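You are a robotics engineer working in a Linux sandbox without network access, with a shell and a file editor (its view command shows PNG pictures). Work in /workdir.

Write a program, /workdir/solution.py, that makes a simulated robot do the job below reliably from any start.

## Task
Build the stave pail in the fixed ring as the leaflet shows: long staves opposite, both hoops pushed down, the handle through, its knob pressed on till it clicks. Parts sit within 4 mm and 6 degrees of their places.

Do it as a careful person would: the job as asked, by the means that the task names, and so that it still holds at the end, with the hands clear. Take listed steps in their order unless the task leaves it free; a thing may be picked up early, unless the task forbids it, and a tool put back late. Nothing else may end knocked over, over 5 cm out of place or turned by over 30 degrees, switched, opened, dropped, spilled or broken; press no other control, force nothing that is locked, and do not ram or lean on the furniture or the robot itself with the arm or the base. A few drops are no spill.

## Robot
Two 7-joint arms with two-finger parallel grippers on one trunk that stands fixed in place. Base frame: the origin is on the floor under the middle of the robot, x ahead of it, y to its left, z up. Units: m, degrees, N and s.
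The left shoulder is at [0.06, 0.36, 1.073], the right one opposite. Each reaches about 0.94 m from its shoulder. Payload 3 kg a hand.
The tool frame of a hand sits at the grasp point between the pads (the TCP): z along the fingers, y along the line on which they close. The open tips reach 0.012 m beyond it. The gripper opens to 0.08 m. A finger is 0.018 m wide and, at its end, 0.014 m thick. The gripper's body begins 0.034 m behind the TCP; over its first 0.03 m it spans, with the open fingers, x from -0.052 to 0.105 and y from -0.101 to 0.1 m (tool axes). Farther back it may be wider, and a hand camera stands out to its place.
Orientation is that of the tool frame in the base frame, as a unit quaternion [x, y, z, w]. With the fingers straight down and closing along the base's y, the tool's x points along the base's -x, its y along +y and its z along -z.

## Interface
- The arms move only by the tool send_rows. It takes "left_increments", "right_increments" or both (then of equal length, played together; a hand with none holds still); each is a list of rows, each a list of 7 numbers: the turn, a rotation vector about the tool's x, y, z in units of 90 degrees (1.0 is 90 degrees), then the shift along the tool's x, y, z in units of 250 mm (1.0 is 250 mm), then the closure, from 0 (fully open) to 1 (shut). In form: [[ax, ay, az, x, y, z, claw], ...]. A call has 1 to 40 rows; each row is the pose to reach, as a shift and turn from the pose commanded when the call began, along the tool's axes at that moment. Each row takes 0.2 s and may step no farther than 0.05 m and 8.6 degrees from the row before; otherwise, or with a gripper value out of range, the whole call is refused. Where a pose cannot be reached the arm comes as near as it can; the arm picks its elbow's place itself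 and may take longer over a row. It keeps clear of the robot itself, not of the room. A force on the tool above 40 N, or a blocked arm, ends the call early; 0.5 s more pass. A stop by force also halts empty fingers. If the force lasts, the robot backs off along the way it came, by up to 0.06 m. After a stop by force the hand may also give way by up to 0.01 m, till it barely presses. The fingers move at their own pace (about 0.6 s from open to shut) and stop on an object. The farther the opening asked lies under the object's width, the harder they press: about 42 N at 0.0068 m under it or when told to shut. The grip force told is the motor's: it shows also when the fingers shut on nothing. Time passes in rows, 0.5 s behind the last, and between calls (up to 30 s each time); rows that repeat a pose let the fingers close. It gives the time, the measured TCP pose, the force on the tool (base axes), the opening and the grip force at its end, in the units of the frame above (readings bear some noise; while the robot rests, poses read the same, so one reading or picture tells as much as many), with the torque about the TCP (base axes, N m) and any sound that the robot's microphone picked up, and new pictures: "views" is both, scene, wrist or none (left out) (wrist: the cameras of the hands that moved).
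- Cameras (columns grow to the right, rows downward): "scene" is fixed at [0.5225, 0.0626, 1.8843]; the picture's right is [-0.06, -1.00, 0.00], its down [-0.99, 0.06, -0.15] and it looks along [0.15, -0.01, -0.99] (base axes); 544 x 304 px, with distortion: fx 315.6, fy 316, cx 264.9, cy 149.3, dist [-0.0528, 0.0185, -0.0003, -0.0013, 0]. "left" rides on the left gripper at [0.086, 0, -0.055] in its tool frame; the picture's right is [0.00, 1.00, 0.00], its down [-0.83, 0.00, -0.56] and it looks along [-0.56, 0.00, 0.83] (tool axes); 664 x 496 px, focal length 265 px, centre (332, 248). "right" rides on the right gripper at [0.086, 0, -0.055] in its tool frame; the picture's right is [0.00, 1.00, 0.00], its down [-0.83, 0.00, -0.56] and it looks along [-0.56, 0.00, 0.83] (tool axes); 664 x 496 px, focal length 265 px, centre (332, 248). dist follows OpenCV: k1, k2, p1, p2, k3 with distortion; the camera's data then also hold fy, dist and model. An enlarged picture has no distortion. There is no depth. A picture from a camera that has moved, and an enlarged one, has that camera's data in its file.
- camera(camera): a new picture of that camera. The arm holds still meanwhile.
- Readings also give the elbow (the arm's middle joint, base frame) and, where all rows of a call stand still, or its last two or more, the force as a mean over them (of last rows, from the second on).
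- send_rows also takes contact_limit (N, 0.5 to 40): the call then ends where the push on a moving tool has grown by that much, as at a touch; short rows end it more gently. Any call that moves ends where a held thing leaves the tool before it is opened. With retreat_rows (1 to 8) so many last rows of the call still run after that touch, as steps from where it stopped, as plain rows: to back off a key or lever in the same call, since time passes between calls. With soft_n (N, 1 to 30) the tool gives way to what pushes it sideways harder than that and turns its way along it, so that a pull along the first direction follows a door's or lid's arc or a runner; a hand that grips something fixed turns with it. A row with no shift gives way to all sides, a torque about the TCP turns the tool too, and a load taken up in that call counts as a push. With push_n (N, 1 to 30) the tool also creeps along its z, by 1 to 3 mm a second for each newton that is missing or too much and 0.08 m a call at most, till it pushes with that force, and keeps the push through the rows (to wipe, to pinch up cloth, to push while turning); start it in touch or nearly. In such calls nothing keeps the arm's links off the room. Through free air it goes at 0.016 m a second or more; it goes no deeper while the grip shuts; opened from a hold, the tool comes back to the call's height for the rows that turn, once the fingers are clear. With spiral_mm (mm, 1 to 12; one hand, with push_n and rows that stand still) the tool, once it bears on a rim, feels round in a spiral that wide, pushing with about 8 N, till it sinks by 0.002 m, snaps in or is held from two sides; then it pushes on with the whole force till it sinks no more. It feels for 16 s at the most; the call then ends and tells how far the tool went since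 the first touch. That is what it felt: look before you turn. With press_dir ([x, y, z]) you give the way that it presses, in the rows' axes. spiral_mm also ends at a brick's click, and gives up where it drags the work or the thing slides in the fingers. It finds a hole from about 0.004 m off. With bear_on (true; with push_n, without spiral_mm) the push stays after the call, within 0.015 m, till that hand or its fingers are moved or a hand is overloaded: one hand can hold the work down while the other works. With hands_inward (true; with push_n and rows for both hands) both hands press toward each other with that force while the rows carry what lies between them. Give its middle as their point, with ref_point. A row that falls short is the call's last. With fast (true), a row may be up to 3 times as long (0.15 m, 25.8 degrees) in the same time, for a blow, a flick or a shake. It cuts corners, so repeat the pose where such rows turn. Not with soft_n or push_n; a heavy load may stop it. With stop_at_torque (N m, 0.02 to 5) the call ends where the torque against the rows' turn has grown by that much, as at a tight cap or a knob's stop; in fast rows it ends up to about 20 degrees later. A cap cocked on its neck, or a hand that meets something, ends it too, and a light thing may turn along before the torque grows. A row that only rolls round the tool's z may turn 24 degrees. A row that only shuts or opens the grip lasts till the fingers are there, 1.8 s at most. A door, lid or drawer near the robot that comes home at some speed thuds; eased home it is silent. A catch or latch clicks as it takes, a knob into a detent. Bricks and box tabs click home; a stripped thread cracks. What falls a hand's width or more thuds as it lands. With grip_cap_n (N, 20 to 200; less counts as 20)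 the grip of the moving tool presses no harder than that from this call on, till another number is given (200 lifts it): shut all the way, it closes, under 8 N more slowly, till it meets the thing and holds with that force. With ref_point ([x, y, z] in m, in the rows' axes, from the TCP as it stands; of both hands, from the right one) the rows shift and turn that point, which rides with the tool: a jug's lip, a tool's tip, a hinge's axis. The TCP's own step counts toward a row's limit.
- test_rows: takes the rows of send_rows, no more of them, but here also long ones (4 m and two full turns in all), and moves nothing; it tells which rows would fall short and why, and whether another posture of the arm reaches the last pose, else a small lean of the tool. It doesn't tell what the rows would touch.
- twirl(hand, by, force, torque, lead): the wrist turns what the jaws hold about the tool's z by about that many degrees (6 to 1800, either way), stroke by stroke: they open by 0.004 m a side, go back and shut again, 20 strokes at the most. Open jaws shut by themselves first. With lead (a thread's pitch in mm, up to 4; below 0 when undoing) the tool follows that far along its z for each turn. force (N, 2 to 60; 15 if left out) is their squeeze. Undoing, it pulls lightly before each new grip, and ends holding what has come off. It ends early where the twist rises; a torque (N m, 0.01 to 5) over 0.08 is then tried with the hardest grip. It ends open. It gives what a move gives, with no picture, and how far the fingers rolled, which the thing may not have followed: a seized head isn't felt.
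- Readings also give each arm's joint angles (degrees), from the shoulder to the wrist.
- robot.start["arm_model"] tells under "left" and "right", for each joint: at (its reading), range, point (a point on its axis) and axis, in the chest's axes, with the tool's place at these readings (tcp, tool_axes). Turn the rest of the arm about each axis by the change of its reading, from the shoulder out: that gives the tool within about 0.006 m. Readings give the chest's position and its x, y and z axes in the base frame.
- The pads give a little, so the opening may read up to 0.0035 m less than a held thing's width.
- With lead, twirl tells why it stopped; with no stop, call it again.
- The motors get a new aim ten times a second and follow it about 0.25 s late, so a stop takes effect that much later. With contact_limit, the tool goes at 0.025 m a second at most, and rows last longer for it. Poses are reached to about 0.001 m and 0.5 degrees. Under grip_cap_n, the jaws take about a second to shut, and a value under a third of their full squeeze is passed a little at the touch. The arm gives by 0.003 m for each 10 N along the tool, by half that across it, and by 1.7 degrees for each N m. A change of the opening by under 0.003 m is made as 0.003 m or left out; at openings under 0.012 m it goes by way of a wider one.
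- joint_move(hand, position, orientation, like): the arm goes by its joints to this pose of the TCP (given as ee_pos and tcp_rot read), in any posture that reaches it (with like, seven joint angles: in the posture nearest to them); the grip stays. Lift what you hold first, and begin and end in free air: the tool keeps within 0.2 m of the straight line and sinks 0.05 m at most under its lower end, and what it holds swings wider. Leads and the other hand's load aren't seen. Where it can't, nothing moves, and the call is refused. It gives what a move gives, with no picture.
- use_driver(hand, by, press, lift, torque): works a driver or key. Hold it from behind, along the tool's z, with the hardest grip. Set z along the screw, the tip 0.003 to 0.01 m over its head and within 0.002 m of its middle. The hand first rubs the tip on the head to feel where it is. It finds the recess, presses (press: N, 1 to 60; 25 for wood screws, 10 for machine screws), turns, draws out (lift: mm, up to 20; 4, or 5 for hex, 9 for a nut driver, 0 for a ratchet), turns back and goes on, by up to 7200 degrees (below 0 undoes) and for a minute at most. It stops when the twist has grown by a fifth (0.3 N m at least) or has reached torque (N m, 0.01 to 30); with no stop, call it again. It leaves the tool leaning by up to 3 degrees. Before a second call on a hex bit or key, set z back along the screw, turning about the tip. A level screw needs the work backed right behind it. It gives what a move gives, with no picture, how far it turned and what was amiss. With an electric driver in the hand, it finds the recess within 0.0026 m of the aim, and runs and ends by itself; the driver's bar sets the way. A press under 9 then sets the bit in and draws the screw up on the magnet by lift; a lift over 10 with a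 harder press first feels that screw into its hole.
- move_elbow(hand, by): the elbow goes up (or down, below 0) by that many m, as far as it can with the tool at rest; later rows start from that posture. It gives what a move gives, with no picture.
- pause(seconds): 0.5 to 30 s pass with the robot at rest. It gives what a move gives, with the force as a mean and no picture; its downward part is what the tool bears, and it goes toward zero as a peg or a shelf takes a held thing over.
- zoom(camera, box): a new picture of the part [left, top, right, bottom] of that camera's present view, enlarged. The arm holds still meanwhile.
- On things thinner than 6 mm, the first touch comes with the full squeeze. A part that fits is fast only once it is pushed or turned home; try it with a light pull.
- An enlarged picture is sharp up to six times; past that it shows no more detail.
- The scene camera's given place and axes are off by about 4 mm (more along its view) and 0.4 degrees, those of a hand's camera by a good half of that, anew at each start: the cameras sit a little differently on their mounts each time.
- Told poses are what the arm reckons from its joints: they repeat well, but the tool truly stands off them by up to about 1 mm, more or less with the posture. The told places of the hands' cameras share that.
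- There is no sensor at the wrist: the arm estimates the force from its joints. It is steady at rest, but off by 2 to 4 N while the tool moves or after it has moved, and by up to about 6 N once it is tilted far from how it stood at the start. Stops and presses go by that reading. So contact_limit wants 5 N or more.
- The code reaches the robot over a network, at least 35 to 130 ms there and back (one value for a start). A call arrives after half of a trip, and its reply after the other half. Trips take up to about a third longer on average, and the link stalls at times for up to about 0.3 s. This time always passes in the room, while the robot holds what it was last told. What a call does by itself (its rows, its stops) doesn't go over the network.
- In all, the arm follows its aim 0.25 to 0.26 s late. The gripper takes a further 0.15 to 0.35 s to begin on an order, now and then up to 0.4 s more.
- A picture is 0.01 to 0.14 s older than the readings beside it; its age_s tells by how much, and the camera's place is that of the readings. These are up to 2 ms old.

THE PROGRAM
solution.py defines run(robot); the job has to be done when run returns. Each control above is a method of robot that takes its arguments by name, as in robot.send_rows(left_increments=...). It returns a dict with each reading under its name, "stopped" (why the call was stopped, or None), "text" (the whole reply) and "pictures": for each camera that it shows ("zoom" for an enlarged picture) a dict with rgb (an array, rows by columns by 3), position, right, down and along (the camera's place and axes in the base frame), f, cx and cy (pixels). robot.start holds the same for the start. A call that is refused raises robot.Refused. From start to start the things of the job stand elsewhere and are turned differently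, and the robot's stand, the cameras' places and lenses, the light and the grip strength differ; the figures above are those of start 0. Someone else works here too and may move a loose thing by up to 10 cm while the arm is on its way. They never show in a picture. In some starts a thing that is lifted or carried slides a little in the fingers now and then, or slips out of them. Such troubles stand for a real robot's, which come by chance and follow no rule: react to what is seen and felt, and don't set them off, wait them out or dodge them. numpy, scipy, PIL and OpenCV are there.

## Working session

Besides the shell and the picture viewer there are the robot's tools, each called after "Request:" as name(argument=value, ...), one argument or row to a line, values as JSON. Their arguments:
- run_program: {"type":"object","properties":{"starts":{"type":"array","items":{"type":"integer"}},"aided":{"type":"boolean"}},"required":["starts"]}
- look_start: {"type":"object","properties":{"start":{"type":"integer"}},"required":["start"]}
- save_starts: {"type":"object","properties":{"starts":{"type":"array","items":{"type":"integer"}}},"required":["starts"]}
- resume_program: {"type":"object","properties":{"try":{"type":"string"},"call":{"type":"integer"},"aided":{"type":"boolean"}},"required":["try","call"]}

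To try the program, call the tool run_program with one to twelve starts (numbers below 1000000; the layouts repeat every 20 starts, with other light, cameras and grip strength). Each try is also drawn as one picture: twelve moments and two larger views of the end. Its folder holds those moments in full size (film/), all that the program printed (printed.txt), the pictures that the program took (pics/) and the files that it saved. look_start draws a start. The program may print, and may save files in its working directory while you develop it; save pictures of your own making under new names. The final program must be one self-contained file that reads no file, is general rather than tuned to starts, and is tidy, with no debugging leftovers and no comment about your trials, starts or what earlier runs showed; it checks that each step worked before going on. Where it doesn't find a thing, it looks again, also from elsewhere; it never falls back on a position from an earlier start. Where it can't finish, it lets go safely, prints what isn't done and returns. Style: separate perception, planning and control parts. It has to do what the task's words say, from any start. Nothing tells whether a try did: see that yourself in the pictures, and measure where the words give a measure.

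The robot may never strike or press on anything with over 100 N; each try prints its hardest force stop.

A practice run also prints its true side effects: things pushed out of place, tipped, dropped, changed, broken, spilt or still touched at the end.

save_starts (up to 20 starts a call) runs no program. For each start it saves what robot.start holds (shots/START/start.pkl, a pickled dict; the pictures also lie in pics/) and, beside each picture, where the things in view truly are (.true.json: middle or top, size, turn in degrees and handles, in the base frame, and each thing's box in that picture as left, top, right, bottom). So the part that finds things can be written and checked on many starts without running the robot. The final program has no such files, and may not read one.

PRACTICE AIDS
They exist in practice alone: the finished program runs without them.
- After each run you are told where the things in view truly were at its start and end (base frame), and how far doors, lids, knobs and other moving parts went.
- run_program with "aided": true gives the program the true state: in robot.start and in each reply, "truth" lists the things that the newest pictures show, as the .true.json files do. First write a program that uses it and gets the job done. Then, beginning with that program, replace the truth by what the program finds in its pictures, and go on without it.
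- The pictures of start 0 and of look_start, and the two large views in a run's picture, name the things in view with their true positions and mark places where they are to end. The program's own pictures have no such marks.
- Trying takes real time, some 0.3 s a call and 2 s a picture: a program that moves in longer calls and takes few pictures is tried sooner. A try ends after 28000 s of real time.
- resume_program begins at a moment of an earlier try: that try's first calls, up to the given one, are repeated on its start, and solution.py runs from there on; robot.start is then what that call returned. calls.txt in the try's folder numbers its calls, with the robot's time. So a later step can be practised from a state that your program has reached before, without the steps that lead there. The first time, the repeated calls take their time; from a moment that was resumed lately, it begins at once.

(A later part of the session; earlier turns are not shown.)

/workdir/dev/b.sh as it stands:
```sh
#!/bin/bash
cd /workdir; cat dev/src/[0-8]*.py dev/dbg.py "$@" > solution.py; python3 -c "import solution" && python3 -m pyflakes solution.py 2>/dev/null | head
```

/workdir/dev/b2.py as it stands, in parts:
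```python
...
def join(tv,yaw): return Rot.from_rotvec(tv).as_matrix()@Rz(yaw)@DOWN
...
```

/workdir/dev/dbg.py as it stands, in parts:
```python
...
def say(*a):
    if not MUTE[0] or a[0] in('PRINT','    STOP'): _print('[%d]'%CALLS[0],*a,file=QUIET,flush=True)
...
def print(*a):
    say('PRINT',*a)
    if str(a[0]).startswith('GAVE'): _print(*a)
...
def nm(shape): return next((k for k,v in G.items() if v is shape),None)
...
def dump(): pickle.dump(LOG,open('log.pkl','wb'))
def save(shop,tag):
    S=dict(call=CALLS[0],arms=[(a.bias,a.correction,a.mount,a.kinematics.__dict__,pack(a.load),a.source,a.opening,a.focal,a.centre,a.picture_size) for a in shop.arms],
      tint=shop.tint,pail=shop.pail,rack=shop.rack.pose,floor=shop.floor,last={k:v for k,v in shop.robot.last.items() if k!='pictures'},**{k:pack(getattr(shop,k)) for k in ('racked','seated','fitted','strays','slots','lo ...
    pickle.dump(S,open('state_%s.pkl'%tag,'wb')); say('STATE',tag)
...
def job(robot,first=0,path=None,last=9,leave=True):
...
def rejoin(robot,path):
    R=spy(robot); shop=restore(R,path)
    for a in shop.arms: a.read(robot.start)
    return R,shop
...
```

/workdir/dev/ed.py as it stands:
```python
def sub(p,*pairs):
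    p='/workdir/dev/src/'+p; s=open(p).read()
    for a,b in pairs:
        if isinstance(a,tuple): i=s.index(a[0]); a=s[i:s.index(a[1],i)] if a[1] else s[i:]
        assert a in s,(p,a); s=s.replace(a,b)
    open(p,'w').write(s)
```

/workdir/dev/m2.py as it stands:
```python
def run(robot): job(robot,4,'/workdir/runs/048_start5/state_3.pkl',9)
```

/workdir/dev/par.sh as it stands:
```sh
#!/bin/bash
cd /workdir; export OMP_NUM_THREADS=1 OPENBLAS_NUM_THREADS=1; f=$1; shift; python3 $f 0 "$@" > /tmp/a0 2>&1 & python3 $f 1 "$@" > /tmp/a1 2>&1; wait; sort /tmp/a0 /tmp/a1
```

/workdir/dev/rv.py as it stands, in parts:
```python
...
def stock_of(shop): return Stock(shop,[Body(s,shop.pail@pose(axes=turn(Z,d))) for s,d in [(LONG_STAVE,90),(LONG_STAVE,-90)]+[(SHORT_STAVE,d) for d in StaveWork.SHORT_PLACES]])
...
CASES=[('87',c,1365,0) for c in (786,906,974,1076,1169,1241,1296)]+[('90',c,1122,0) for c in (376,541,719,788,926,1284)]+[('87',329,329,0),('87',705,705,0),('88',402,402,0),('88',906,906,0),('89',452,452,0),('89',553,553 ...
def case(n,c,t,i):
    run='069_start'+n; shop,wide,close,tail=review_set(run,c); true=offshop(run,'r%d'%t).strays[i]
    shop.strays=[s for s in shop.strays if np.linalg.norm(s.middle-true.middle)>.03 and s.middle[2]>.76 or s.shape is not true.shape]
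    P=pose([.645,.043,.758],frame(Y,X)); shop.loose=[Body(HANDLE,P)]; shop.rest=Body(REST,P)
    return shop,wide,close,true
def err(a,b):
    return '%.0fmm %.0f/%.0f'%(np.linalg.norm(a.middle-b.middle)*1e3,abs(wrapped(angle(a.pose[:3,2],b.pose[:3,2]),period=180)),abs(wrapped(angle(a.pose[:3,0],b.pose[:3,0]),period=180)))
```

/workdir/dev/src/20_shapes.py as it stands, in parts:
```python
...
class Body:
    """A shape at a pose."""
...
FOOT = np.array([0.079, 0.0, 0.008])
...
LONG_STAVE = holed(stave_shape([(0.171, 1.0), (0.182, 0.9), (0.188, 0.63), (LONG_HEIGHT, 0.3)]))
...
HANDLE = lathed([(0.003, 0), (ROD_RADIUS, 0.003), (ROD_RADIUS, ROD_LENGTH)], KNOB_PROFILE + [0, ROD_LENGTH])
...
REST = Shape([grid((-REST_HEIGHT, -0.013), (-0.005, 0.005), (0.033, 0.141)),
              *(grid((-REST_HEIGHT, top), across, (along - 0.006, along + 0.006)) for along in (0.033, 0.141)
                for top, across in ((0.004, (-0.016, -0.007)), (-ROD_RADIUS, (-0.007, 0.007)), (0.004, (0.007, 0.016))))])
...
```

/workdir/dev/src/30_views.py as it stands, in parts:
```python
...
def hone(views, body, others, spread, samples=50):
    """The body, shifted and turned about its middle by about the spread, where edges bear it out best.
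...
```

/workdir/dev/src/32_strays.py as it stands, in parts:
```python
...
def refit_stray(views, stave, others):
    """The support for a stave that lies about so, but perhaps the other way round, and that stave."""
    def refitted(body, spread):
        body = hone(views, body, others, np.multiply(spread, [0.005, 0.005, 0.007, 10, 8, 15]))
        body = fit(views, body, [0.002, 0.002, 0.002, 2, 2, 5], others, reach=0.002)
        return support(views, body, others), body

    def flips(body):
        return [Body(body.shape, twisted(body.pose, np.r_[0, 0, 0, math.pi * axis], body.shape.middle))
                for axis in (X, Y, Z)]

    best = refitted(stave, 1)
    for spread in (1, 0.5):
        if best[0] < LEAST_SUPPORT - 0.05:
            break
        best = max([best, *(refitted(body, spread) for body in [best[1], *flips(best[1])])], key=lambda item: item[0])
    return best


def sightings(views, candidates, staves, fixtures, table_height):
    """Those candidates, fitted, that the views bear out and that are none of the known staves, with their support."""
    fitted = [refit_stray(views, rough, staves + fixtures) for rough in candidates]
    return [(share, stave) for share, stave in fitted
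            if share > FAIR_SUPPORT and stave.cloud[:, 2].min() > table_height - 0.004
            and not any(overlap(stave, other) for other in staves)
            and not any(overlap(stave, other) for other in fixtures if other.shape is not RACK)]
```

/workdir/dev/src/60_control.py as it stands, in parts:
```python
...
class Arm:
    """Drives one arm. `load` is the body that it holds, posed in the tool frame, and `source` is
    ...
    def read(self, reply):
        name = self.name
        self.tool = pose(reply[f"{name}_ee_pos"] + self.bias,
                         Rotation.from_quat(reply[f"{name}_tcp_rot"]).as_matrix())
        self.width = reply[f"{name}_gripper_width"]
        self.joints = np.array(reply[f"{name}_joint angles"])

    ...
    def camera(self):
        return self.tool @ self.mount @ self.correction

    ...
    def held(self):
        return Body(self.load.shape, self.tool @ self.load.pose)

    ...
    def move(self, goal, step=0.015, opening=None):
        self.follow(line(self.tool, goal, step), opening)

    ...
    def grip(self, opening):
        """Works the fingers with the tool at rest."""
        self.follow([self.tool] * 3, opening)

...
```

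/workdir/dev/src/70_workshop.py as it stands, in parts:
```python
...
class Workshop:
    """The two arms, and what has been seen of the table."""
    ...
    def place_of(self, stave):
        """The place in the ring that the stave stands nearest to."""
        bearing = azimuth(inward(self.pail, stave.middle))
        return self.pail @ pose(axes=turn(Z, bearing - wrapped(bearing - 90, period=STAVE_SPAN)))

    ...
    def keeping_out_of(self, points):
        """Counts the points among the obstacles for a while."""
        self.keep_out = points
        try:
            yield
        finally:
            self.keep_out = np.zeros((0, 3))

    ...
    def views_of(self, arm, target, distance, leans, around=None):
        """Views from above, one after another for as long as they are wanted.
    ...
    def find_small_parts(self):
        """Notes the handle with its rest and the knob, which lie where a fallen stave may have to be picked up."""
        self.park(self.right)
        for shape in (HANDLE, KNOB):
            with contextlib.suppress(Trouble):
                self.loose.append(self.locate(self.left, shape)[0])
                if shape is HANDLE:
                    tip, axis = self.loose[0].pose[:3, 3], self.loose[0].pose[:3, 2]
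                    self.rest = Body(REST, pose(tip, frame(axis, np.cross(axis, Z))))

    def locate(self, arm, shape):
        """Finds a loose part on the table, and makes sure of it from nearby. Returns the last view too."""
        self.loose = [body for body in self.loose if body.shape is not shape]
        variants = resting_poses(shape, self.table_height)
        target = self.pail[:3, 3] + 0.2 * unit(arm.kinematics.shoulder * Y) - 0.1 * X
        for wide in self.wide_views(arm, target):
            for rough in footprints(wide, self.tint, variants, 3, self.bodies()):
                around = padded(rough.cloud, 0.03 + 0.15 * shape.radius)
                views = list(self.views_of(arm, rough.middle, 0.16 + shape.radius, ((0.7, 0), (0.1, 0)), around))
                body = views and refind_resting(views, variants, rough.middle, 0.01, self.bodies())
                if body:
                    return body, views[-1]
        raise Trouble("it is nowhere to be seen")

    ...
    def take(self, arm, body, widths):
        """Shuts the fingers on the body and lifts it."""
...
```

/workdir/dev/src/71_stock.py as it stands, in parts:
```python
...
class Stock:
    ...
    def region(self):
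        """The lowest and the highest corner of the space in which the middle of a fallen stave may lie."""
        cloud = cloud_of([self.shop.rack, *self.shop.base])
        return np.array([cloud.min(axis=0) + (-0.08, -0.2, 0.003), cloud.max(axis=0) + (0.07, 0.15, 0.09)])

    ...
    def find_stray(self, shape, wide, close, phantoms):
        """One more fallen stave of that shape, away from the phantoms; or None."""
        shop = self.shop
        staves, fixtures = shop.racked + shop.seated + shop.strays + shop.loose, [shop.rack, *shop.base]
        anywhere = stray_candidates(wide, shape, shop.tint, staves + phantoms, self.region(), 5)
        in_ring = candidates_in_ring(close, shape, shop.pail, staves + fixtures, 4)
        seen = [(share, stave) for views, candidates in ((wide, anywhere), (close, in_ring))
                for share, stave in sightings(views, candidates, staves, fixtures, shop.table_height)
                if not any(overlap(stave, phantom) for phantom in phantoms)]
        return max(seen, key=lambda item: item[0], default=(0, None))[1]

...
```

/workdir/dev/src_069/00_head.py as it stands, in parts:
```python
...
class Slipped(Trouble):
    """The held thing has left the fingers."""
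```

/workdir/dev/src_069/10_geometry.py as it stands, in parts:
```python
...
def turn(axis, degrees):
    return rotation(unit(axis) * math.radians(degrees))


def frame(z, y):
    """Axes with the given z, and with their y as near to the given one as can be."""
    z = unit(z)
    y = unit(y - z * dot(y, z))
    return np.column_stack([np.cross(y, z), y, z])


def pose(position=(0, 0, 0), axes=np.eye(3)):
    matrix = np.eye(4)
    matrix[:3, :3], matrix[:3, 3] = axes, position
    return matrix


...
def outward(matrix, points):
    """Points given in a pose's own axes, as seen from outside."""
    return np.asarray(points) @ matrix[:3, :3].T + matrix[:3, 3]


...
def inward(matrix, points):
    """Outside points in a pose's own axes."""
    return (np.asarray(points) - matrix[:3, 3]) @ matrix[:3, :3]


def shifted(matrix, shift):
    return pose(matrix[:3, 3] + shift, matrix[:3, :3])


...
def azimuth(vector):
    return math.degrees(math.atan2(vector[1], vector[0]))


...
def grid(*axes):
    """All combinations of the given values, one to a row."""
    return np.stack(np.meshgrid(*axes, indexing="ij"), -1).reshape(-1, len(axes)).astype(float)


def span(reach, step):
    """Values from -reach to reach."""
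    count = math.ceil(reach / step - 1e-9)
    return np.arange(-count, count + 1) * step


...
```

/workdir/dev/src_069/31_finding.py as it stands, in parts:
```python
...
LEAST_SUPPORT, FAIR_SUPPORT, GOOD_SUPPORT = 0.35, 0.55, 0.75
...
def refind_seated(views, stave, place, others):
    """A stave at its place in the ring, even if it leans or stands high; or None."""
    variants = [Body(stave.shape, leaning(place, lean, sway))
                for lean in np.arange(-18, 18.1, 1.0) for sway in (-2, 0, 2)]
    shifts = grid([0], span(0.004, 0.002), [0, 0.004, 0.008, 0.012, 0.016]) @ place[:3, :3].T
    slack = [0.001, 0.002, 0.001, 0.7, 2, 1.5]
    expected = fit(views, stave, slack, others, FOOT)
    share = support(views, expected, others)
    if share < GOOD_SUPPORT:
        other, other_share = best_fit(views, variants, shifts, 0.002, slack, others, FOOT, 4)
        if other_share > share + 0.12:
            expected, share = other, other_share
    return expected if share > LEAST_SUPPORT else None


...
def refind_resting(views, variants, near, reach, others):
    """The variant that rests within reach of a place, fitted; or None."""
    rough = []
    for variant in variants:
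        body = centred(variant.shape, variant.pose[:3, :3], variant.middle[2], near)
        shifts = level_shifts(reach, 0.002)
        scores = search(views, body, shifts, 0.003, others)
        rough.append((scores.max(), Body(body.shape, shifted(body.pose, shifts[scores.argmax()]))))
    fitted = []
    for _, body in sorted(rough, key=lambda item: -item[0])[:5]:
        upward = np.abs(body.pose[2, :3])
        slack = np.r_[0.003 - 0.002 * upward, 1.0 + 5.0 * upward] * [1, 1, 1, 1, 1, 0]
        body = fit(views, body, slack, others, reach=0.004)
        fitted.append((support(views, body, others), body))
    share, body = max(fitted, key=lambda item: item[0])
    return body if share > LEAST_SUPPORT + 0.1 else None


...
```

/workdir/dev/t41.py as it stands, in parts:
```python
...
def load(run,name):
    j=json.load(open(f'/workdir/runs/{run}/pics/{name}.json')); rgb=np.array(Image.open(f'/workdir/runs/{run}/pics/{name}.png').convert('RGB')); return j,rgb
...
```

```bash
cd /workdir; cat > dev/e1.py <<'E'
exec(open('/workdir/dev/ed.py').read())
sub('32_strays.py',(("    best = refitted(stave, 1)","def sightings"),'''    best, before = refitted(stave, 1), LEAST_SUPPORT - 0.05
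    while best[0] > before:
        before = best[0] + 0.015
        best = max([best, *(refitted(body, 1) for body in [best[1], *flips(best[1])])], key=lambda item: item[0])
    return best


'''),("    def refitted(body, spread):\n        body = hone(views, body, others, np.multiply(spread, [0.005, 0.005, 0.007, 10, 8, 15]))","    def refitted(body):\n        body = hone(views, body, others, [0.005, 0.005, 0.007, 10, 8, 15])"),("refitted(stave, 1)","refitted(stave)"),("*(refitted(body, 1) for body in [best[1], *flips(best[1])])]","*map(refitted, [best[1], *flips(best[1])])]"),
 ("if share > FAIR_SUPPORT and","if share > 0.5 and"))
sub('71_stock.py',("self.region(), 5)","self.region(), 10)"))
sub('31_finding.py',("for lean in np.arange(-18, 18.1, 1.0) for sway","for lean in np.arange(-32 if stave.shape is LONG_STAVE else -18, 18.1) for sway"))
sub('70_workshop.py',("bearing = azimuth(inward(self.pail, stave.middle))","bearing = azimuth(inward(self.pail, outward(stave.pose, FOOT)))"))
E
python3 dev/e1.py; cat > dev/t44.py <<'E'
exec(open('/workdir/dev/rv.py').read())
for k,cs in enumerate(CASES+[('90',1284,1122,0)][:0]):
    if k%2!=int(sys.argv[1]) or cs[1] in(786,906,974,376): continue
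    shop,wide,close,true=case(*cs); stock=stock_of(shop); t=time.time(); got=[]; sg=sightings
    def sightings(*a): r=sg(*a); got.extend(r); return r
    b=stock.find_stray(true.shape,wide,close,[]); sightings=sg
    print(cs[:2],b and err(b,true),'|',' '.join('%.2f:%d'%(s,np.linalg.norm(x.middle-true.middle)*1e3) for s,x in got),'t %.0f'%(time.time()-t),flush=True)
E
dev/par.sh dev/t44.py
```

```text
('87', 1076) 1mm 0/0 | 0.82:0 0.82:0 0.59:27 t 35
('87', 1169) 0mm 0/0 | 0.59:21 0.82:0 0.82:0 t 39
('87', 1241) 0mm 0/0 | 0.56:10 0.58:24 0.77:0 t 38
('87', 1296) 0mm 0/0 | 0.53:18 0.73:118 0.78:0 0.56:38 t 37
('87', 329) 1mm 0/1 | 0.68:0 0.83:0 0.83:0 0.83:0 0.83:0 t 42
('87', 705) 1mm 0/1 | 0.71:0 0.52:35 0.71:0 t 37
('88', 402) 0mm 0/2 | 0.52:363 0.52:446 0.75:0 t 31
('89', 452) 1mm 0/1 | 0.78:1 0.77:0 0.78:1 0.77:0 t 24
('89', 553) 0mm 1/3 | 0.61:0 0.61:0 0.61:0 t 40
('89', 911) 1mm 1/0 | 0.66:0 0.66:0 t 28
('90', 1284) 1mm 1/2 | 0.56:1 t 21
('90', 541) 1mm 0/1 | 0.59:1 t 24
('90', 541) 1mm 1/0 | 0.60:0 t 23
('90', 719) 1mm 1/1 | 0.62:0 t 28
('90', 788) 2mm 1/1 | 0.60:1 t 20
('90', 926) 1mm 0/1 | 0.61:0 t 32
('91', 481) 3mm 10/19 | 0.59:3 0.58:4 t 40
('92', 220) 1mm 1/1 | 0.87:1 0.87:1 0.86:1 0.86:1 0.88:0 0.88:0 0.88:0 t 50
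('92', 777) 0mm 0/1 | 0.76:0 0.76:0 t 42
('92', 872) 1mm 0/0 | 0.85:0 0.85:0 0.86:0 0.85:0 0.85:0 0.85:0 0.78:0 0.78:0 0.78:0 t 63
```

```bash
cd /workdir; cat > dev/inj.py <<'E'
def inject(robot,counts,carry=0.35,seed=0):
    rng=np.random.default_rng(seed); counts=dict(counts); mode=[None]; take,send=Workshop.take,Arm._send
    def drop(arm,why):
        b=arm.held(); arm.load=None; arm.grip(min(arm.width+.012,.08)); arm.grip(arm.opening); R=arm.robot; R.pause(seconds=2); T=R.camera(camera='scene').get('truth') or []
        key={'SHO':'short','LON':'long','BRO':'broad','NAR':'narrow','HAN':'pail handle','KNO':'knob'}[nm(b.shape)[:3]]
        t=[(t['centre'],t['tilt'],t['yaw']) for t in T if key in t['name']]
        say('DROP',why,nm(b.shape),b.middle*1e3,'->',t[:1]); raise Slipped('it slipped out of the fingers')
    def take2(s,arm,body,widths):
        mode[0]=None; take(s,arm,body,widths)
        if counts.get(body.shape,0)<=0: return
        counts[body.shape]-=1
        if rng.random()<carry: mode[0]='carry'
        else:
            g=shifted(arm.tool,rng.normal(size=3)*[.004,.004,.004]); g[:3,:3]=turn(Z,rng.normal()*4)@g[:3,:3]; arm.move(g); drop(arm,'lift')
    def send2(arm,poses,**o):
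        if mode[0] and arm.load and not o and len(poses)>=5:
            mode[0]=None; send(arm,poses[:rng.integers(2,len(poses)+1)]); drop(arm,'carry')
        return send(arm,poses,**o)
    Workshop.take,Arm._send=take2,send2
def loose_test(robot,run,first,counts,carry,seed,last=9):
    G['ATTEMPTS']=10; inject(robot,counts,carry,seed); so=steps_of
    def so2(shop):
        if not shop.rest: shop.find_small_parts()
        return so(shop)
    G['steps_of']=so2
    job(robot,first,'/workdir/runs/%s/state_%d.pkl'%(run,first-1),last)
E
cat > dev/lt.sh <<'E'
#!/bin/bash
# lt.sh run first counts carry seed [last]
cd /workdir; echo "def run(robot): loose_test(robot,'$1',$2,$3,$4,$5,${6:-9})" > dev/m2.py; dev/b.sh dev/inj.py dev/m2.py
c=$(python3 -c "import pickle;print(pickle.load(open('runs/$1/state_$(($2-1)).pkl','rb'))['call'])"); head -$c runs/$1/calls.txt | grep send_rows | tail -1; echo state call $c
E
chmod +x dev/lt.sh; dev/lt.sh 068_start79 5 "{HANDLE:4,KNOB:4}" 0.3 1
cat > dev/lv.sh <<'E'
#!/bin/bash
d=$(ls -d /workdir/runs/* | tail -1); d=${1:+/workdir/runs/$1}; [ -z "$d" ] && d=$(ls -d /workdir/runs/* | tail -1); basename $d
grep -E "DROP|PRINT|Error|resting|STOP|out of reach|hoop|fallen|HOOP" $d/dbg.txt | grep -v "slipped out" | sed -e 's/PRINT //; s/  */ /g; s/vs truth/~/g; s/np.float64//; s/array//g; s/STOP stopped in//; s/: the force on the tool changed.*//' | cut -c1-${2:-130}
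E
chmod +x dev/lv.sh
```

```text
668 1084.3 s send_rows
state call 669
```

Request:
resume_program(
  try="068_start79",
  call=668,
  aided=true,
)

```text
start 79: the program crashed; ended at 1112 s after 19 calls; force stops 0; side effects: none; picture: runs/073_start79/film.png
truly, at the start (base frame, m): long stave middle [0.854, -0.263, 0.843], turned -180.0 degrees; short stave middle [0.785, -0.18, 0.81], turned -180.0 degrees; short stave middle [0.785, -0.097, 0.81], turned -180.0 degrees; short stave middle [0.717, -0.263, 0.81], turned -180.0 degrees; short stave middle [0.717, -0.18, 0.81], turned -180.0 degrees; long stave middle [0.854, -0.097, 0.843], turned -180.0 degrees; short stave middle [0.717, -0.097, 0.81], turned -180.0 degrees; short stave middle [0.649, -0.263, 0.81], turned -180.0 degrees; short stave middle [0.649, -0.18, 0.81], turned -180.0 degrees; short stave middle [0.649, -0.097, 0.81], turned -180.0 degrees; broad hoop middle [0.901, 0.374, 0.749], turned -97.0 degrees; narrow hoop middle [0.693, 0.467, 0.746], turned -87.0 degrees; pail handle middle [0.644, 0.134, 0.758], turned 0.0 degrees; handle knob middle [0.696, -0.016, 0.75], turned -24.0 degrees; pail bottom middle [0.81, 0.1, 0.761], turned -90.0 degrees
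truly, at the end (base frame, m): long stave middle [0.81, 0.029, 0.85], turned -90.0 degrees; short stave middle [0.74, 0.122, 0.817], turned 162.0 degrees; short stave middle [0.74, 0.077, 0.817], turned -162.0 degrees; short stave middle [0.768, 0.16, 0.817], turned 126.0 degrees; short stave middle [0.767, 0.041, 0.817], turned -126.0 degrees; long stave middle [0.811, 0.171, 0.85], turned 90.0 degrees; short stave middle [0.853, 0.041, 0.817], turned -55.0 degrees; short stave middle [0.854, 0.159, 0.817], turned 54.0 degrees; short stave middle [0.88, 0.122, 0.817], turned 18.0 degrees; short stave middle [0.88, 0.077, 0.817], turned -19.0 degrees; broad hoop middle [0.81, 0.101, 0.792], turned -118.0 degrees; narrow hoop middle [0.81, 0.1, 0.853], turned 13.0 degrees; pail handle middle [0.644, 0.134, 0.758], turned 0.0 degrees; handle knob middle [0.696, -0.016, 0.75], turned -24.0 degrees; pail bottom middle [0.81, 0.1, 0.761], turned -90.0 degrees
Traceback (most recent call last):
  File "solution.py", line 3390, in run
    def run(robot): loose_test(robot,'068_start79',5,{HANDLE:4,KNOB:4},0.3,1,9)
                    ~~~~~~~~~~^^^^^^^^^^^^^^^^^^^^^^^^^^^^^^^^^^^^^^^^^^^^^^^^^
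  File "solution.py", line 3389, in loose_test
    job(robot,first,'/workdir/runs/%s/state_%d.pkl'%(run,first-1),last)
    ~~~^^^^^^^^^^^^^^^^^^^^^^^^^^^^^^^^^^^^^^^^^^^^^^^^^^^^^^^^^^^^^^^^
  File "solution.py", line 3344, in job
    steps=steps_of(shop)
  File "solution.py", line 3386, in so2
    if not shop.rest: shop.find_small_parts()
                      ~~~~~~~~~~~~~~~~~~~~~^^
  File "solution.py", line 2233, in find_small_parts
    tip, axis = self.loose[0].pose[:3, 3], self.loose[0].pose[:3, 2]
                ~~~~~~~~~~^^^
IndexError: list index out of range
```

```bash
cd /workdir; dev/lv.sh
```

```text
073_start79
[688] resting HANDLE [644.7 133.3 758.3] sup 0.96 ~ [-0. -0.3 0.1] tilt 90/90.0
```

```bash
cd /workdir; cat > dev/e1.py <<'E'
exec(open('/workdir/dev/ed.py').read())
sub('70_workshop.py',(("                self.loose.append(self.locate","    def locate(self"),'''                body, _ = self.locate(self.left, shape)
                self.loose.append(body)
                if shape is HANDLE:
                    axis = body.pose[:3, 2]
                    self.rest = Body(REST, pose(body.pose[:3, 3], frame(axis, np.cross(axis, Z))))

'''))
E
python3 dev/e1.py; dev/lt.sh 068_start79 5 "{HANDLE:4,KNOB:4}" 0.3 1
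```

```text
668 1084.3 s send_rows
state call 669
```

Request:
resume_program(
  try="068_start79",
  call=668,
  aided=true,
)

```text
start 79: the program ran to its end; ended at 1594 s after 367 calls; force stops 0; side effects: pail handle on the floor; picture: runs/074_start79/film.png
truly, at the start (base frame, m): long stave middle [0.854, -0.263, 0.843], turned -180.0 degrees; short stave middle [0.785, -0.18, 0.81], turned -180.0 degrees; short stave middle [0.785, -0.097, 0.81], turned -180.0 degrees; short stave middle [0.717, -0.263, 0.81], turned -180.0 degrees; short stave middle [0.717, -0.18, 0.81], turned -180.0 degrees; long stave middle [0.854, -0.097, 0.843], turned -180.0 degrees; short stave middle [0.717, -0.097, 0.81], turned -180.0 degrees; short stave middle [0.649, -0.263, 0.81], turned -180.0 degrees; short stave middle [0.649, -0.18, 0.81], turned -180.0 degrees; short stave middle [0.649, -0.097, 0.81], turned -180.0 degrees; broad hoop middle [0.901, 0.374, 0.749], turned -97.0 degrees; narrow hoop middle [0.693, 0.467, 0.746], turned -87.0 degrees; pail handle middle [0.644, 0.134, 0.758], turned 0.0 degrees; handle knob middle [0.696, -0.016, 0.75], turned -24.0 degrees; pail bottom middle [0.81, 0.1, 0.761], turned -90.0 degrees
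truly, at the end (base frame, m): long stave middle [0.81, 0.029, 0.85], turned -90.0 degrees; short stave middle [0.74, 0.122, 0.817], turned 162.0 degrees; short stave middle [0.74, 0.077, 0.817], turned -162.0 degrees; short stave middle [0.768, 0.16, 0.817], turned 126.0 degrees; short stave middle [0.767, 0.041, 0.817], turned -126.0 degrees; long stave middle [0.811, 0.171, 0.85], turned 90.0 degrees; short stave middle [0.853, 0.041, 0.817], turned -55.0 degrees; short stave middle [0.854, 0.159, 0.817], turned 54.0 degrees; short stave middle [0.88, 0.122, 0.817], turned 18.0 degrees; short stave middle [0.88, 0.077, 0.817], turned -19.0 degrees; broad hoop middle [0.81, 0.101, 0.792], turned -118.0 degrees; narrow hoop middle [0.81, 0.1, 0.853], turned 13.0 degrees; pail handle middle [0.297, -0.2, 0.009], turned -43.0 degrees; handle knob middle [0.696, -0.016, 0.75], turned -24.0 degrees
GAVE UP 5 it is nowhere to be seen
```

```bash
cd /workdir; dev/lv.sh
```

```text
074_start79
[688] resting HANDLE [644.9 133.4 758.3] sup 0.95 ~ [ 0.2 -0.2 0.1] tilt 90/90.2
[703] resting KNOB [696.7 -16.8 750.3] sup 0.89 ~ [ 0. -0.3 0.1] tilt 0/0.2
[747] resting HANDLE [644.7 133.3 758.4] sup 0.98 ~ [ 0. -0.2 0.2] tilt 90/90.1
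[753] resting HANDLE [644.4 133.8 758.4] sup 0.89 ~ [-0.3 0.2 0.2] tilt 90/89.6
[761] DROP lift HANDLE [652.1 135.5 813. ] -> [([0.297, -0.2, 0.009], 92, -43.0)]
[777] resting HANDLE [ 566. -140.7 749.8] sup 0.51 ~ [268.2 59.7 740.6] tilt 92/90.8
[783] resting NONE
[783] Picking up a part: it is no longer where it lay
[799] resting NONE
[809] resting NONE
[819] resting HANDLE [ 565.2 -146.8 748.1] sup 0.52 ~ [267.4 53.7 738.9] tilt 92/88.6
[825] resting NONE
[825] Picking up a part: it is no longer where it lay
[841] resting HANDLE [ 566.1 -132.6 758.7] sup 0.52 ~ [268.4 67.8 749.4] tilt 92/90.5
[848] resting NONE
[848] Picking up a part: it is no longer where it lay
[865] resting HANDLE [ 565.4 -141.4 749.3] sup 0.52 ~ [267.7 59. 740.1] tilt 92/90.1
[871] resting NONE
[871] Picking up a part: it is no longer where it lay
[887] resting HANDLE [ 566. -138.9 758.3] sup 0.51 ~ [268.3 61.6 749.1] tilt 92/90.1
[893] resting NONE
[893] Picking up a part: it is no longer where it lay
[907] resting NONE
[917] resting NONE
[927] resting NONE
[942] resting NONE
[951] resting NONE
[961] resting NONE
[976] resting NONE
[986] resting NONE
[996] resting NONE
[1011] resting NONE
[1021] resting NONE
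[1031] resting NONE
[1031] GAVE UP 5 it is nowhere to be seen
```

```bash
cd /workdir; for f in runs/0[3-6]*/dbg.txt; do awk -v f=$f '/######## step/{s=$4} /left the tool/{ if (s>=2) {print f, s, substr($0,1,60); n=3} } /resting|hoop/{ if(n>0){print "     ",substr($0,1,110); n--} }' $f; done | head -50; grep -h "resting" runs/06[5-8]*/dbg.txt | grep -v NONE | awk '{for(i=1;i<=NF;i++) if($i=="sup") print $3,$(i+1)}' | sort | awk '{if($1!=p){if(p)print p,n,a; p=$1;n=0;a=""} n++; if(n<=6)a=a" "$2} END{print p,n,a}'
```

```text
runs/068_start86/dbg.txt 3 [673]     STOP stopped in row 18 (left hand): the held thing
      [673] PRINT Laying a hoop on: it slipped out of the fingers
      [689] resting NONE
      [699] resting NONE
BROAD_HOOP 20  0.83 0.85 0.85 0.86 0.86 0.86
HANDLE 18  0.80 0.87 0.89 0.89 0.89 0.89
KNOB 18  0.76 0.79 0.80 0.80 0.81 0.82
NARROW_HOOP 21  0.83 0.85 0.86 0.86 0.86 0.86
```

```bash
cd /workdir; cat > dev/e1.py <<'E'
exec(open('/workdir/dev/ed.py').read())
sub('31_finding.py',("return body if share > LEAST_SUPPORT + 0.1 else None","return body if share > FAIR_SUPPORT else None"))
E
python3 dev/e1.py; sed -i 's/\[.004,.004,.004\]); g\[:3,:3\]=turn(Z,rng.normal()\*4)/[.0015,.0015,.004]); g[:3,:3]=turn(Z,rng.normal()*1.5)/' dev/inj.py;  dev/lt.sh 068_start79 5 "{HANDLE:5,KNOB:4}" 0.25 2
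```

```text
668 1084.3 s send_rows
state call 669
```

Request:
resume_program(
  try="068_start79",
  call=668,
  aided=true,
)

```text
start 79: the program ran to its end; ended at 1418 s after 236 calls; force stops 0; side effects: pail handle on the floor; picture: runs/075_start79/film.png
truly, at the start (base frame, m): long stave middle [0.854, -0.263, 0.843], turned -180.0 degrees; short stave middle [0.785, -0.18, 0.81], turned -180.0 degrees; short stave middle [0.785, -0.097, 0.81], turned -180.0 degrees; short stave middle [0.717, -0.263, 0.81], turned -180.0 degrees; short stave middle [0.717, -0.18, 0.81], turned -180.0 degrees; long stave middle [0.854, -0.097, 0.843], turned -180.0 degrees; short stave middle [0.717, -0.097, 0.81], turned -180.0 degrees; short stave middle [0.649, -0.263, 0.81], turned -180.0 degrees; short stave middle [0.649, -0.18, 0.81], turned -180.0 degrees; short stave middle [0.649, -0.097, 0.81], turned -180.0 degrees; broad hoop middle [0.901, 0.374, 0.749], turned -97.0 degrees; narrow hoop middle [0.693, 0.467, 0.746], turned -87.0 degrees; pail handle middle [0.644, 0.134, 0.758], turned 0.0 degrees; handle knob middle [0.696, -0.016, 0.75], turned -24.0 degrees; pail bottom middle [0.81, 0.1, 0.761], turned -90.0 degrees
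truly, at the end (base frame, m): long stave middle [0.81, 0.029, 0.85], turned -90.0 degrees; short stave middle [0.74, 0.122, 0.817], turned 162.0 degrees; short stave middle [0.74, 0.077, 0.817], turned -162.0 degrees; short stave middle [0.768, 0.16, 0.817], turned 126.0 degrees; short stave middle [0.767, 0.041, 0.817], turned -126.0 degrees; long stave middle [0.811, 0.171, 0.85], turned 90.0 degrees; short stave middle [0.853, 0.041, 0.817], turned -55.0 degrees; short stave middle [0.854, 0.159, 0.817], turned 54.0 degrees; short stave middle [0.88, 0.122, 0.817], turned 18.0 degrees; short stave middle [0.88, 0.077, 0.817], turned -19.0 degrees; broad hoop middle [0.81, 0.101, 0.792], turned -118.0 degrees; narrow hoop middle [0.81, 0.1, 0.853], turned 13.0 degrees; pail handle middle [0.505, -0.057, 0.009], turned -59.0 degrees; handle knob middle [0.696, -0.016, 0.75], turned -24.0 degrees
GAVE UP 5 it is nowhere to be seen
```

```bash
cd /workdir; dev/lv.sh
```

```text
075_start79
[688] resting HANDLE [644.7 133.3 758.5] sup 0.94 ~ [ 0. -0.3 0.3] tilt 90/90.0
[703] resting KNOB [696.7 -16.7 750.3] sup 0.87 ~ [-0. -0.3 0.1] tilt 0/0.1
[747] resting HANDLE [644.7 133.3 758.7] sup 0.97 ~ [-0. -0.3 0.5] tilt 90/89.9
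[753] resting HANDLE [644.6 133.6 758.7] sup 0.93 ~ [-0.1 0. 0.5] tilt 90/89.6
[761] DROP lift HANDLE [647.1 133.4 808.4] -> [([0.505, -0.057, 0.009], 92, -59.0)]
[777] resting NONE
[787] resting NONE
[797] resting NONE
[812] resting NONE
[822] resting NONE
[832] resting NONE
[847] resting NONE
[857] resting NONE
[867] resting NONE
[880] resting NONE
[890] resting NONE
[900] resting NONE
[900] GAVE UP 5 it is nowhere to be seen
```

```bash
cd /workdir; ls runs/068_start86/*.pkl | tr '\n' ' '; grep -n "step\|left the tool\|GAVE\|footprints" runs/068_start86/dbg.txt | tail -14 | cut -c1-140; sed -n 672,676p runs/068_start86/calls.txt; cat > dev/m3.py <<'E'
def run(robot):
    R,shop=rejoin(robot,'/workdir/runs/068_start86/state_2.pkl')
    arm=shop.left; arm.opening=arm.width; arm.grip(.03); V=[]
    with shop.keeping_out_of(outward(shop.pail,grid(span(.2,.01),span(.2,.01),[.2]))):
        for v in shop.views_of(arm,outward(shop.pail,.07*Z),.33,((.1,0),(.8,0),(.5,.7),(.5,-.7))): V.append(v.rec)
    pickle.dump(V,open('views.pkl','wb')); save(shop,'x')
E
dev/b.sh dev/m3.py
```

```text
runs/068_start86/log.pkl runs/068_start86/state_0.pkl runs/068_start86/state_1.pkl runs/068_start86/state_2.pkl runs/068_start86/state_fail.pkl runs/068_start86/state_r246.pkl runs/068_start86/state_s0.pkl runs/068_start86/state_s1.pkl runs/068_start86/state_s2.pkl runs/068_start86/state_s3.pkl runs/068_start86/state_s4.pkl runs/068_start86/state_s5.pkl runs/068_start86/state_s6.pkl runs/068_start86/state_s7.pkl runs/068_start86/state_s8.pkl runs/068_start86/state_s9.pkl 4:[91] footprints RACK [(750, -179, 755)]
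9:[91] ######## step 1 standing the staves in the ring
25:[206]     STOP stopped in row 4 (left hand): the held thing left the tool; the comman [-0.3, -0.8, 0.3] [0.3, -0.1, 0.7]
97:[559] ######## step 2 fitting the broad hoop
98:[568] footprints BROAD_HOOP [(890, 372, 748), (678, 490, 748), (582, 618, 748)]
109:[644] ######## step 3 fitting the narrow hoop
110:[653] footprints NARROW_HOOP [(670, 490, 745), (576, 126, 745), (576, 74, 745)]
114:[673]     STOP stopped in row 18 (left hand): the held thing left the tool; the comma [1.1, 0.4, 1.6] [-1.0, -0.2, -0.5]
116:[679] footprints NARROW_HOOP [(576, 124, 745), (576, 74, 745)]
119:[704] footprints NARROW_HOOP [(578, 130, 745), (1080, 242, 745), (580, 76, 745)]
123:[737] footprints NARROW_HOOP [(576, 160, 745)]
125:[752] footprints NARROW_HOOP [(576, 130, 745), (580, 72, 745), (1090, -385, 745)]
128:[770] PRINT GAVE UP 3 it is nowhere to be seen
131:    steps[k][1]()
672 1090.9 s zoom
673 1098.5 s send_rows
674 1100.0 s send_rows
675 1102.8 s send_rows
676 1103.8 s send_rows
```

Request:
resume_program(
  try="068_start86",
  call=673,
  aided=true,
)

```text
start 86: the program ran to its end; ended at 1122 s after 21 calls; force stops 0; side effects: none; picture: runs/076_start86/film.png
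truly, at the start (base frame, m): long stave middle [0.854, -0.263, 0.843], turned -180.0 degrees; short stave middle [0.785, -0.18, 0.81], turned -180.0 degrees; short stave middle [0.785, -0.097, 0.81], turned -180.0 degrees; short stave middle [0.717, -0.263, 0.81], turned -180.0 degrees; short stave middle [0.717, -0.18, 0.81], turned -180.0 degrees; long stave middle [0.854, -0.097, 0.843], turned -180.0 degrees; short stave middle [0.717, -0.097, 0.81], turned -180.0 degrees; short stave middle [0.649, -0.263, 0.81], turned -180.0 degrees; short stave middle [0.649, -0.18, 0.81], turned -180.0 degrees; short stave middle [0.649, -0.097, 0.81], turned -180.0 degrees; broad hoop middle [0.889, 0.372, 0.749], turned -98.0 degrees; narrow hoop middle [0.669, 0.491, 0.746], turned -90.0 degrees; pail handle middle [0.644, 0.134, 0.758], turned 0.0 degrees; handle knob middle [0.599, -0.008, 0.75], turned 1.0 degrees; pail bottom middle [0.81, 0.1, 0.761], turned -90.0 degrees
truly, at the end (base frame, m): long stave middle [0.81, 0.028, 0.85], turned -90.0 degrees; short stave middle [0.742, 0.125, 0.818], turned 163.0 degrees; short stave middle [0.74, 0.076, 0.818], turned -162.0 degrees; short stave middle [0.766, 0.163, 0.818], turned 126.0 degrees; short stave middle [0.767, 0.04, 0.818], turned -125.0 degrees; long stave middle [0.808, 0.177, 0.851], turned 90.0 degrees; short stave middle [0.853, 0.041, 0.818], turned -54.0 degrees; short stave middle [0.849, 0.153, 0.818], turned 54.0 degrees; short stave middle [0.882, 0.121, 0.818], turned 17.0 degrees; short stave middle [0.881, 0.076, 0.818], turned -19.0 degrees; broad hoop middle [0.81, 0.101, 0.793], turned -119.0 degrees; narrow hoop middle [0.767, 0.156, 0.834], turned 15.0 degrees; pail handle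 middle [0.644, 0.134, 0.758], turned 0.0 degrees; handle knob middle [0.599, -0.008, 0.75], turned 1.0 degrees; pail bottom middle [0.81, 0.1, 0.761], turned -90.0 degrees; leaflet middle [1.115, 0.111, 0.873], turned -86.0 degrees
```

```bash
cd /workdir; ls; ls dev dev/src; wc -l dev/src/*.py; ls runs | tail -20; cat dev/b.sh; cat dev/m1.py; cat dev/lint.py
```

```text
dbg.txt
dev
pics
runs
shots
solution.py
start0
dev:
b.sh
b2.py
b3.py
base.py
c1.py
chk.py
dbg.py
ds.py
e1.py
e2.py
e3.py
e4.py
e5.py
e6.py
e7.py
e8.py
ed.py
enumg.py
ev.sh
fake.py
geo.py
inj.py
kin.py
lib.py
lint.py
lt.sh
lv.sh
m1.py
m2.py
m3.py
m4.py
m5.py
mk.sh
mont.py
off.py
opt.py
opt2.py
opt3.py
opt4.py
par.sh
r.sh
replay.py
rv.py
src
src_024
src_048
src_050
src_061
src_063
src_065
src_068
src_069
t1.py
t10.py
t11.py
t12.py
t13.py
t14.py
t15.py
t16.py
t2.py
t20.py
t21.py
t22.py
t23.py
t24.py
t25.py
t26.py
t27.py
t28.py
t29.py
t3.py
t30.py
t31.py
t32.py
t33.py
t4.py
t40.py
t41.py
t42.py
t43.py
t44.py
t5.py
t6.py
t7.py
t8.py
t9.py

dev/src:
00_head.py
10_geometry.py
20_shapes.py
30_views.py
31_finding.py
32_strays.py
40_routes.py
41_staves.py
42_loose.py
43_retrieval.py
60_control.py
70_workshop.py
71_stock.py
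72_stavework.py
73_hoopwork.py
74_handlework.py
80_run.py
    31 dev/src/00_head.py
   127 dev/src/10_geometry.py
   259 dev/src/20_shapes.py
   231 dev/src/30_views.py
   316 dev/src/31_finding.py
   121 dev/src/32_strays.py
   254 dev/src/40_routes.py
   178 dev/src/41_staves.py
   177 dev/src/42_loose.py
   202 dev/src/43_retrieval.py
   146 dev/src/60_control.py
   281 dev/src/70_workshop.py
   324 dev/src/71_stock.py
   250 dev/src/72_stavework.py
    87 dev/src/73_hoopwork.py
   208 dev/src/74_handlework.py
    30 dev/src/80_run.py
  3222 total
068_start80
068_start81
068_start82
068_start83
068_start84
068_start85
068_start86
069_start87
069_start88
069_start89
069_start90
069_start91
069_start92
070_start92
071_start92
072_start92
073_start79
074_start79
075_start79
076_start86
#!/bin/bash
cd /workdir; cat dev/src/[0-8]*.py dev/dbg.py "$@" > solution.py; python3 -c "import solution" && python3 -m pyflakes solution.py 2>/dev/null | head
def run(robot): job(robot)
import ast,glob,builtins,re,sys,symtable
src=''.join(open(f).read() for f in sorted(glob.glob('/workdir/dev/src/[0-8]*.py'))); tree=ast.parse(src)
top=symtable.symtable(src,'s','exec'); G={s.get_name() for s in top.get_symbols() if s.is_assigned() or s.is_imported() or s.is_namespace()}
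def walk(t):
    for s in t.get_symbols():
        if s.is_global() and s.is_referenced() and s.get_name() not in G and not hasattr(builtins,s.get_name()): print('undefined',s.get_name(),'in',t.get_name())
    for c in t.get_children(): walk(c)
walk(top)
names=set(G)|{n.name for n in ast.walk(tree) if isinstance(n,ast.FunctionDef)}
for n in sorted(names):
    if len(re.findall(r'\b'+n+r'\b',src))<2 and not n.startswith('__'): print('unused',n)
for k,l in enumerate(src.split('\n')):
    if len(l)>120: print('long',len(l),l[:60].strip())
```

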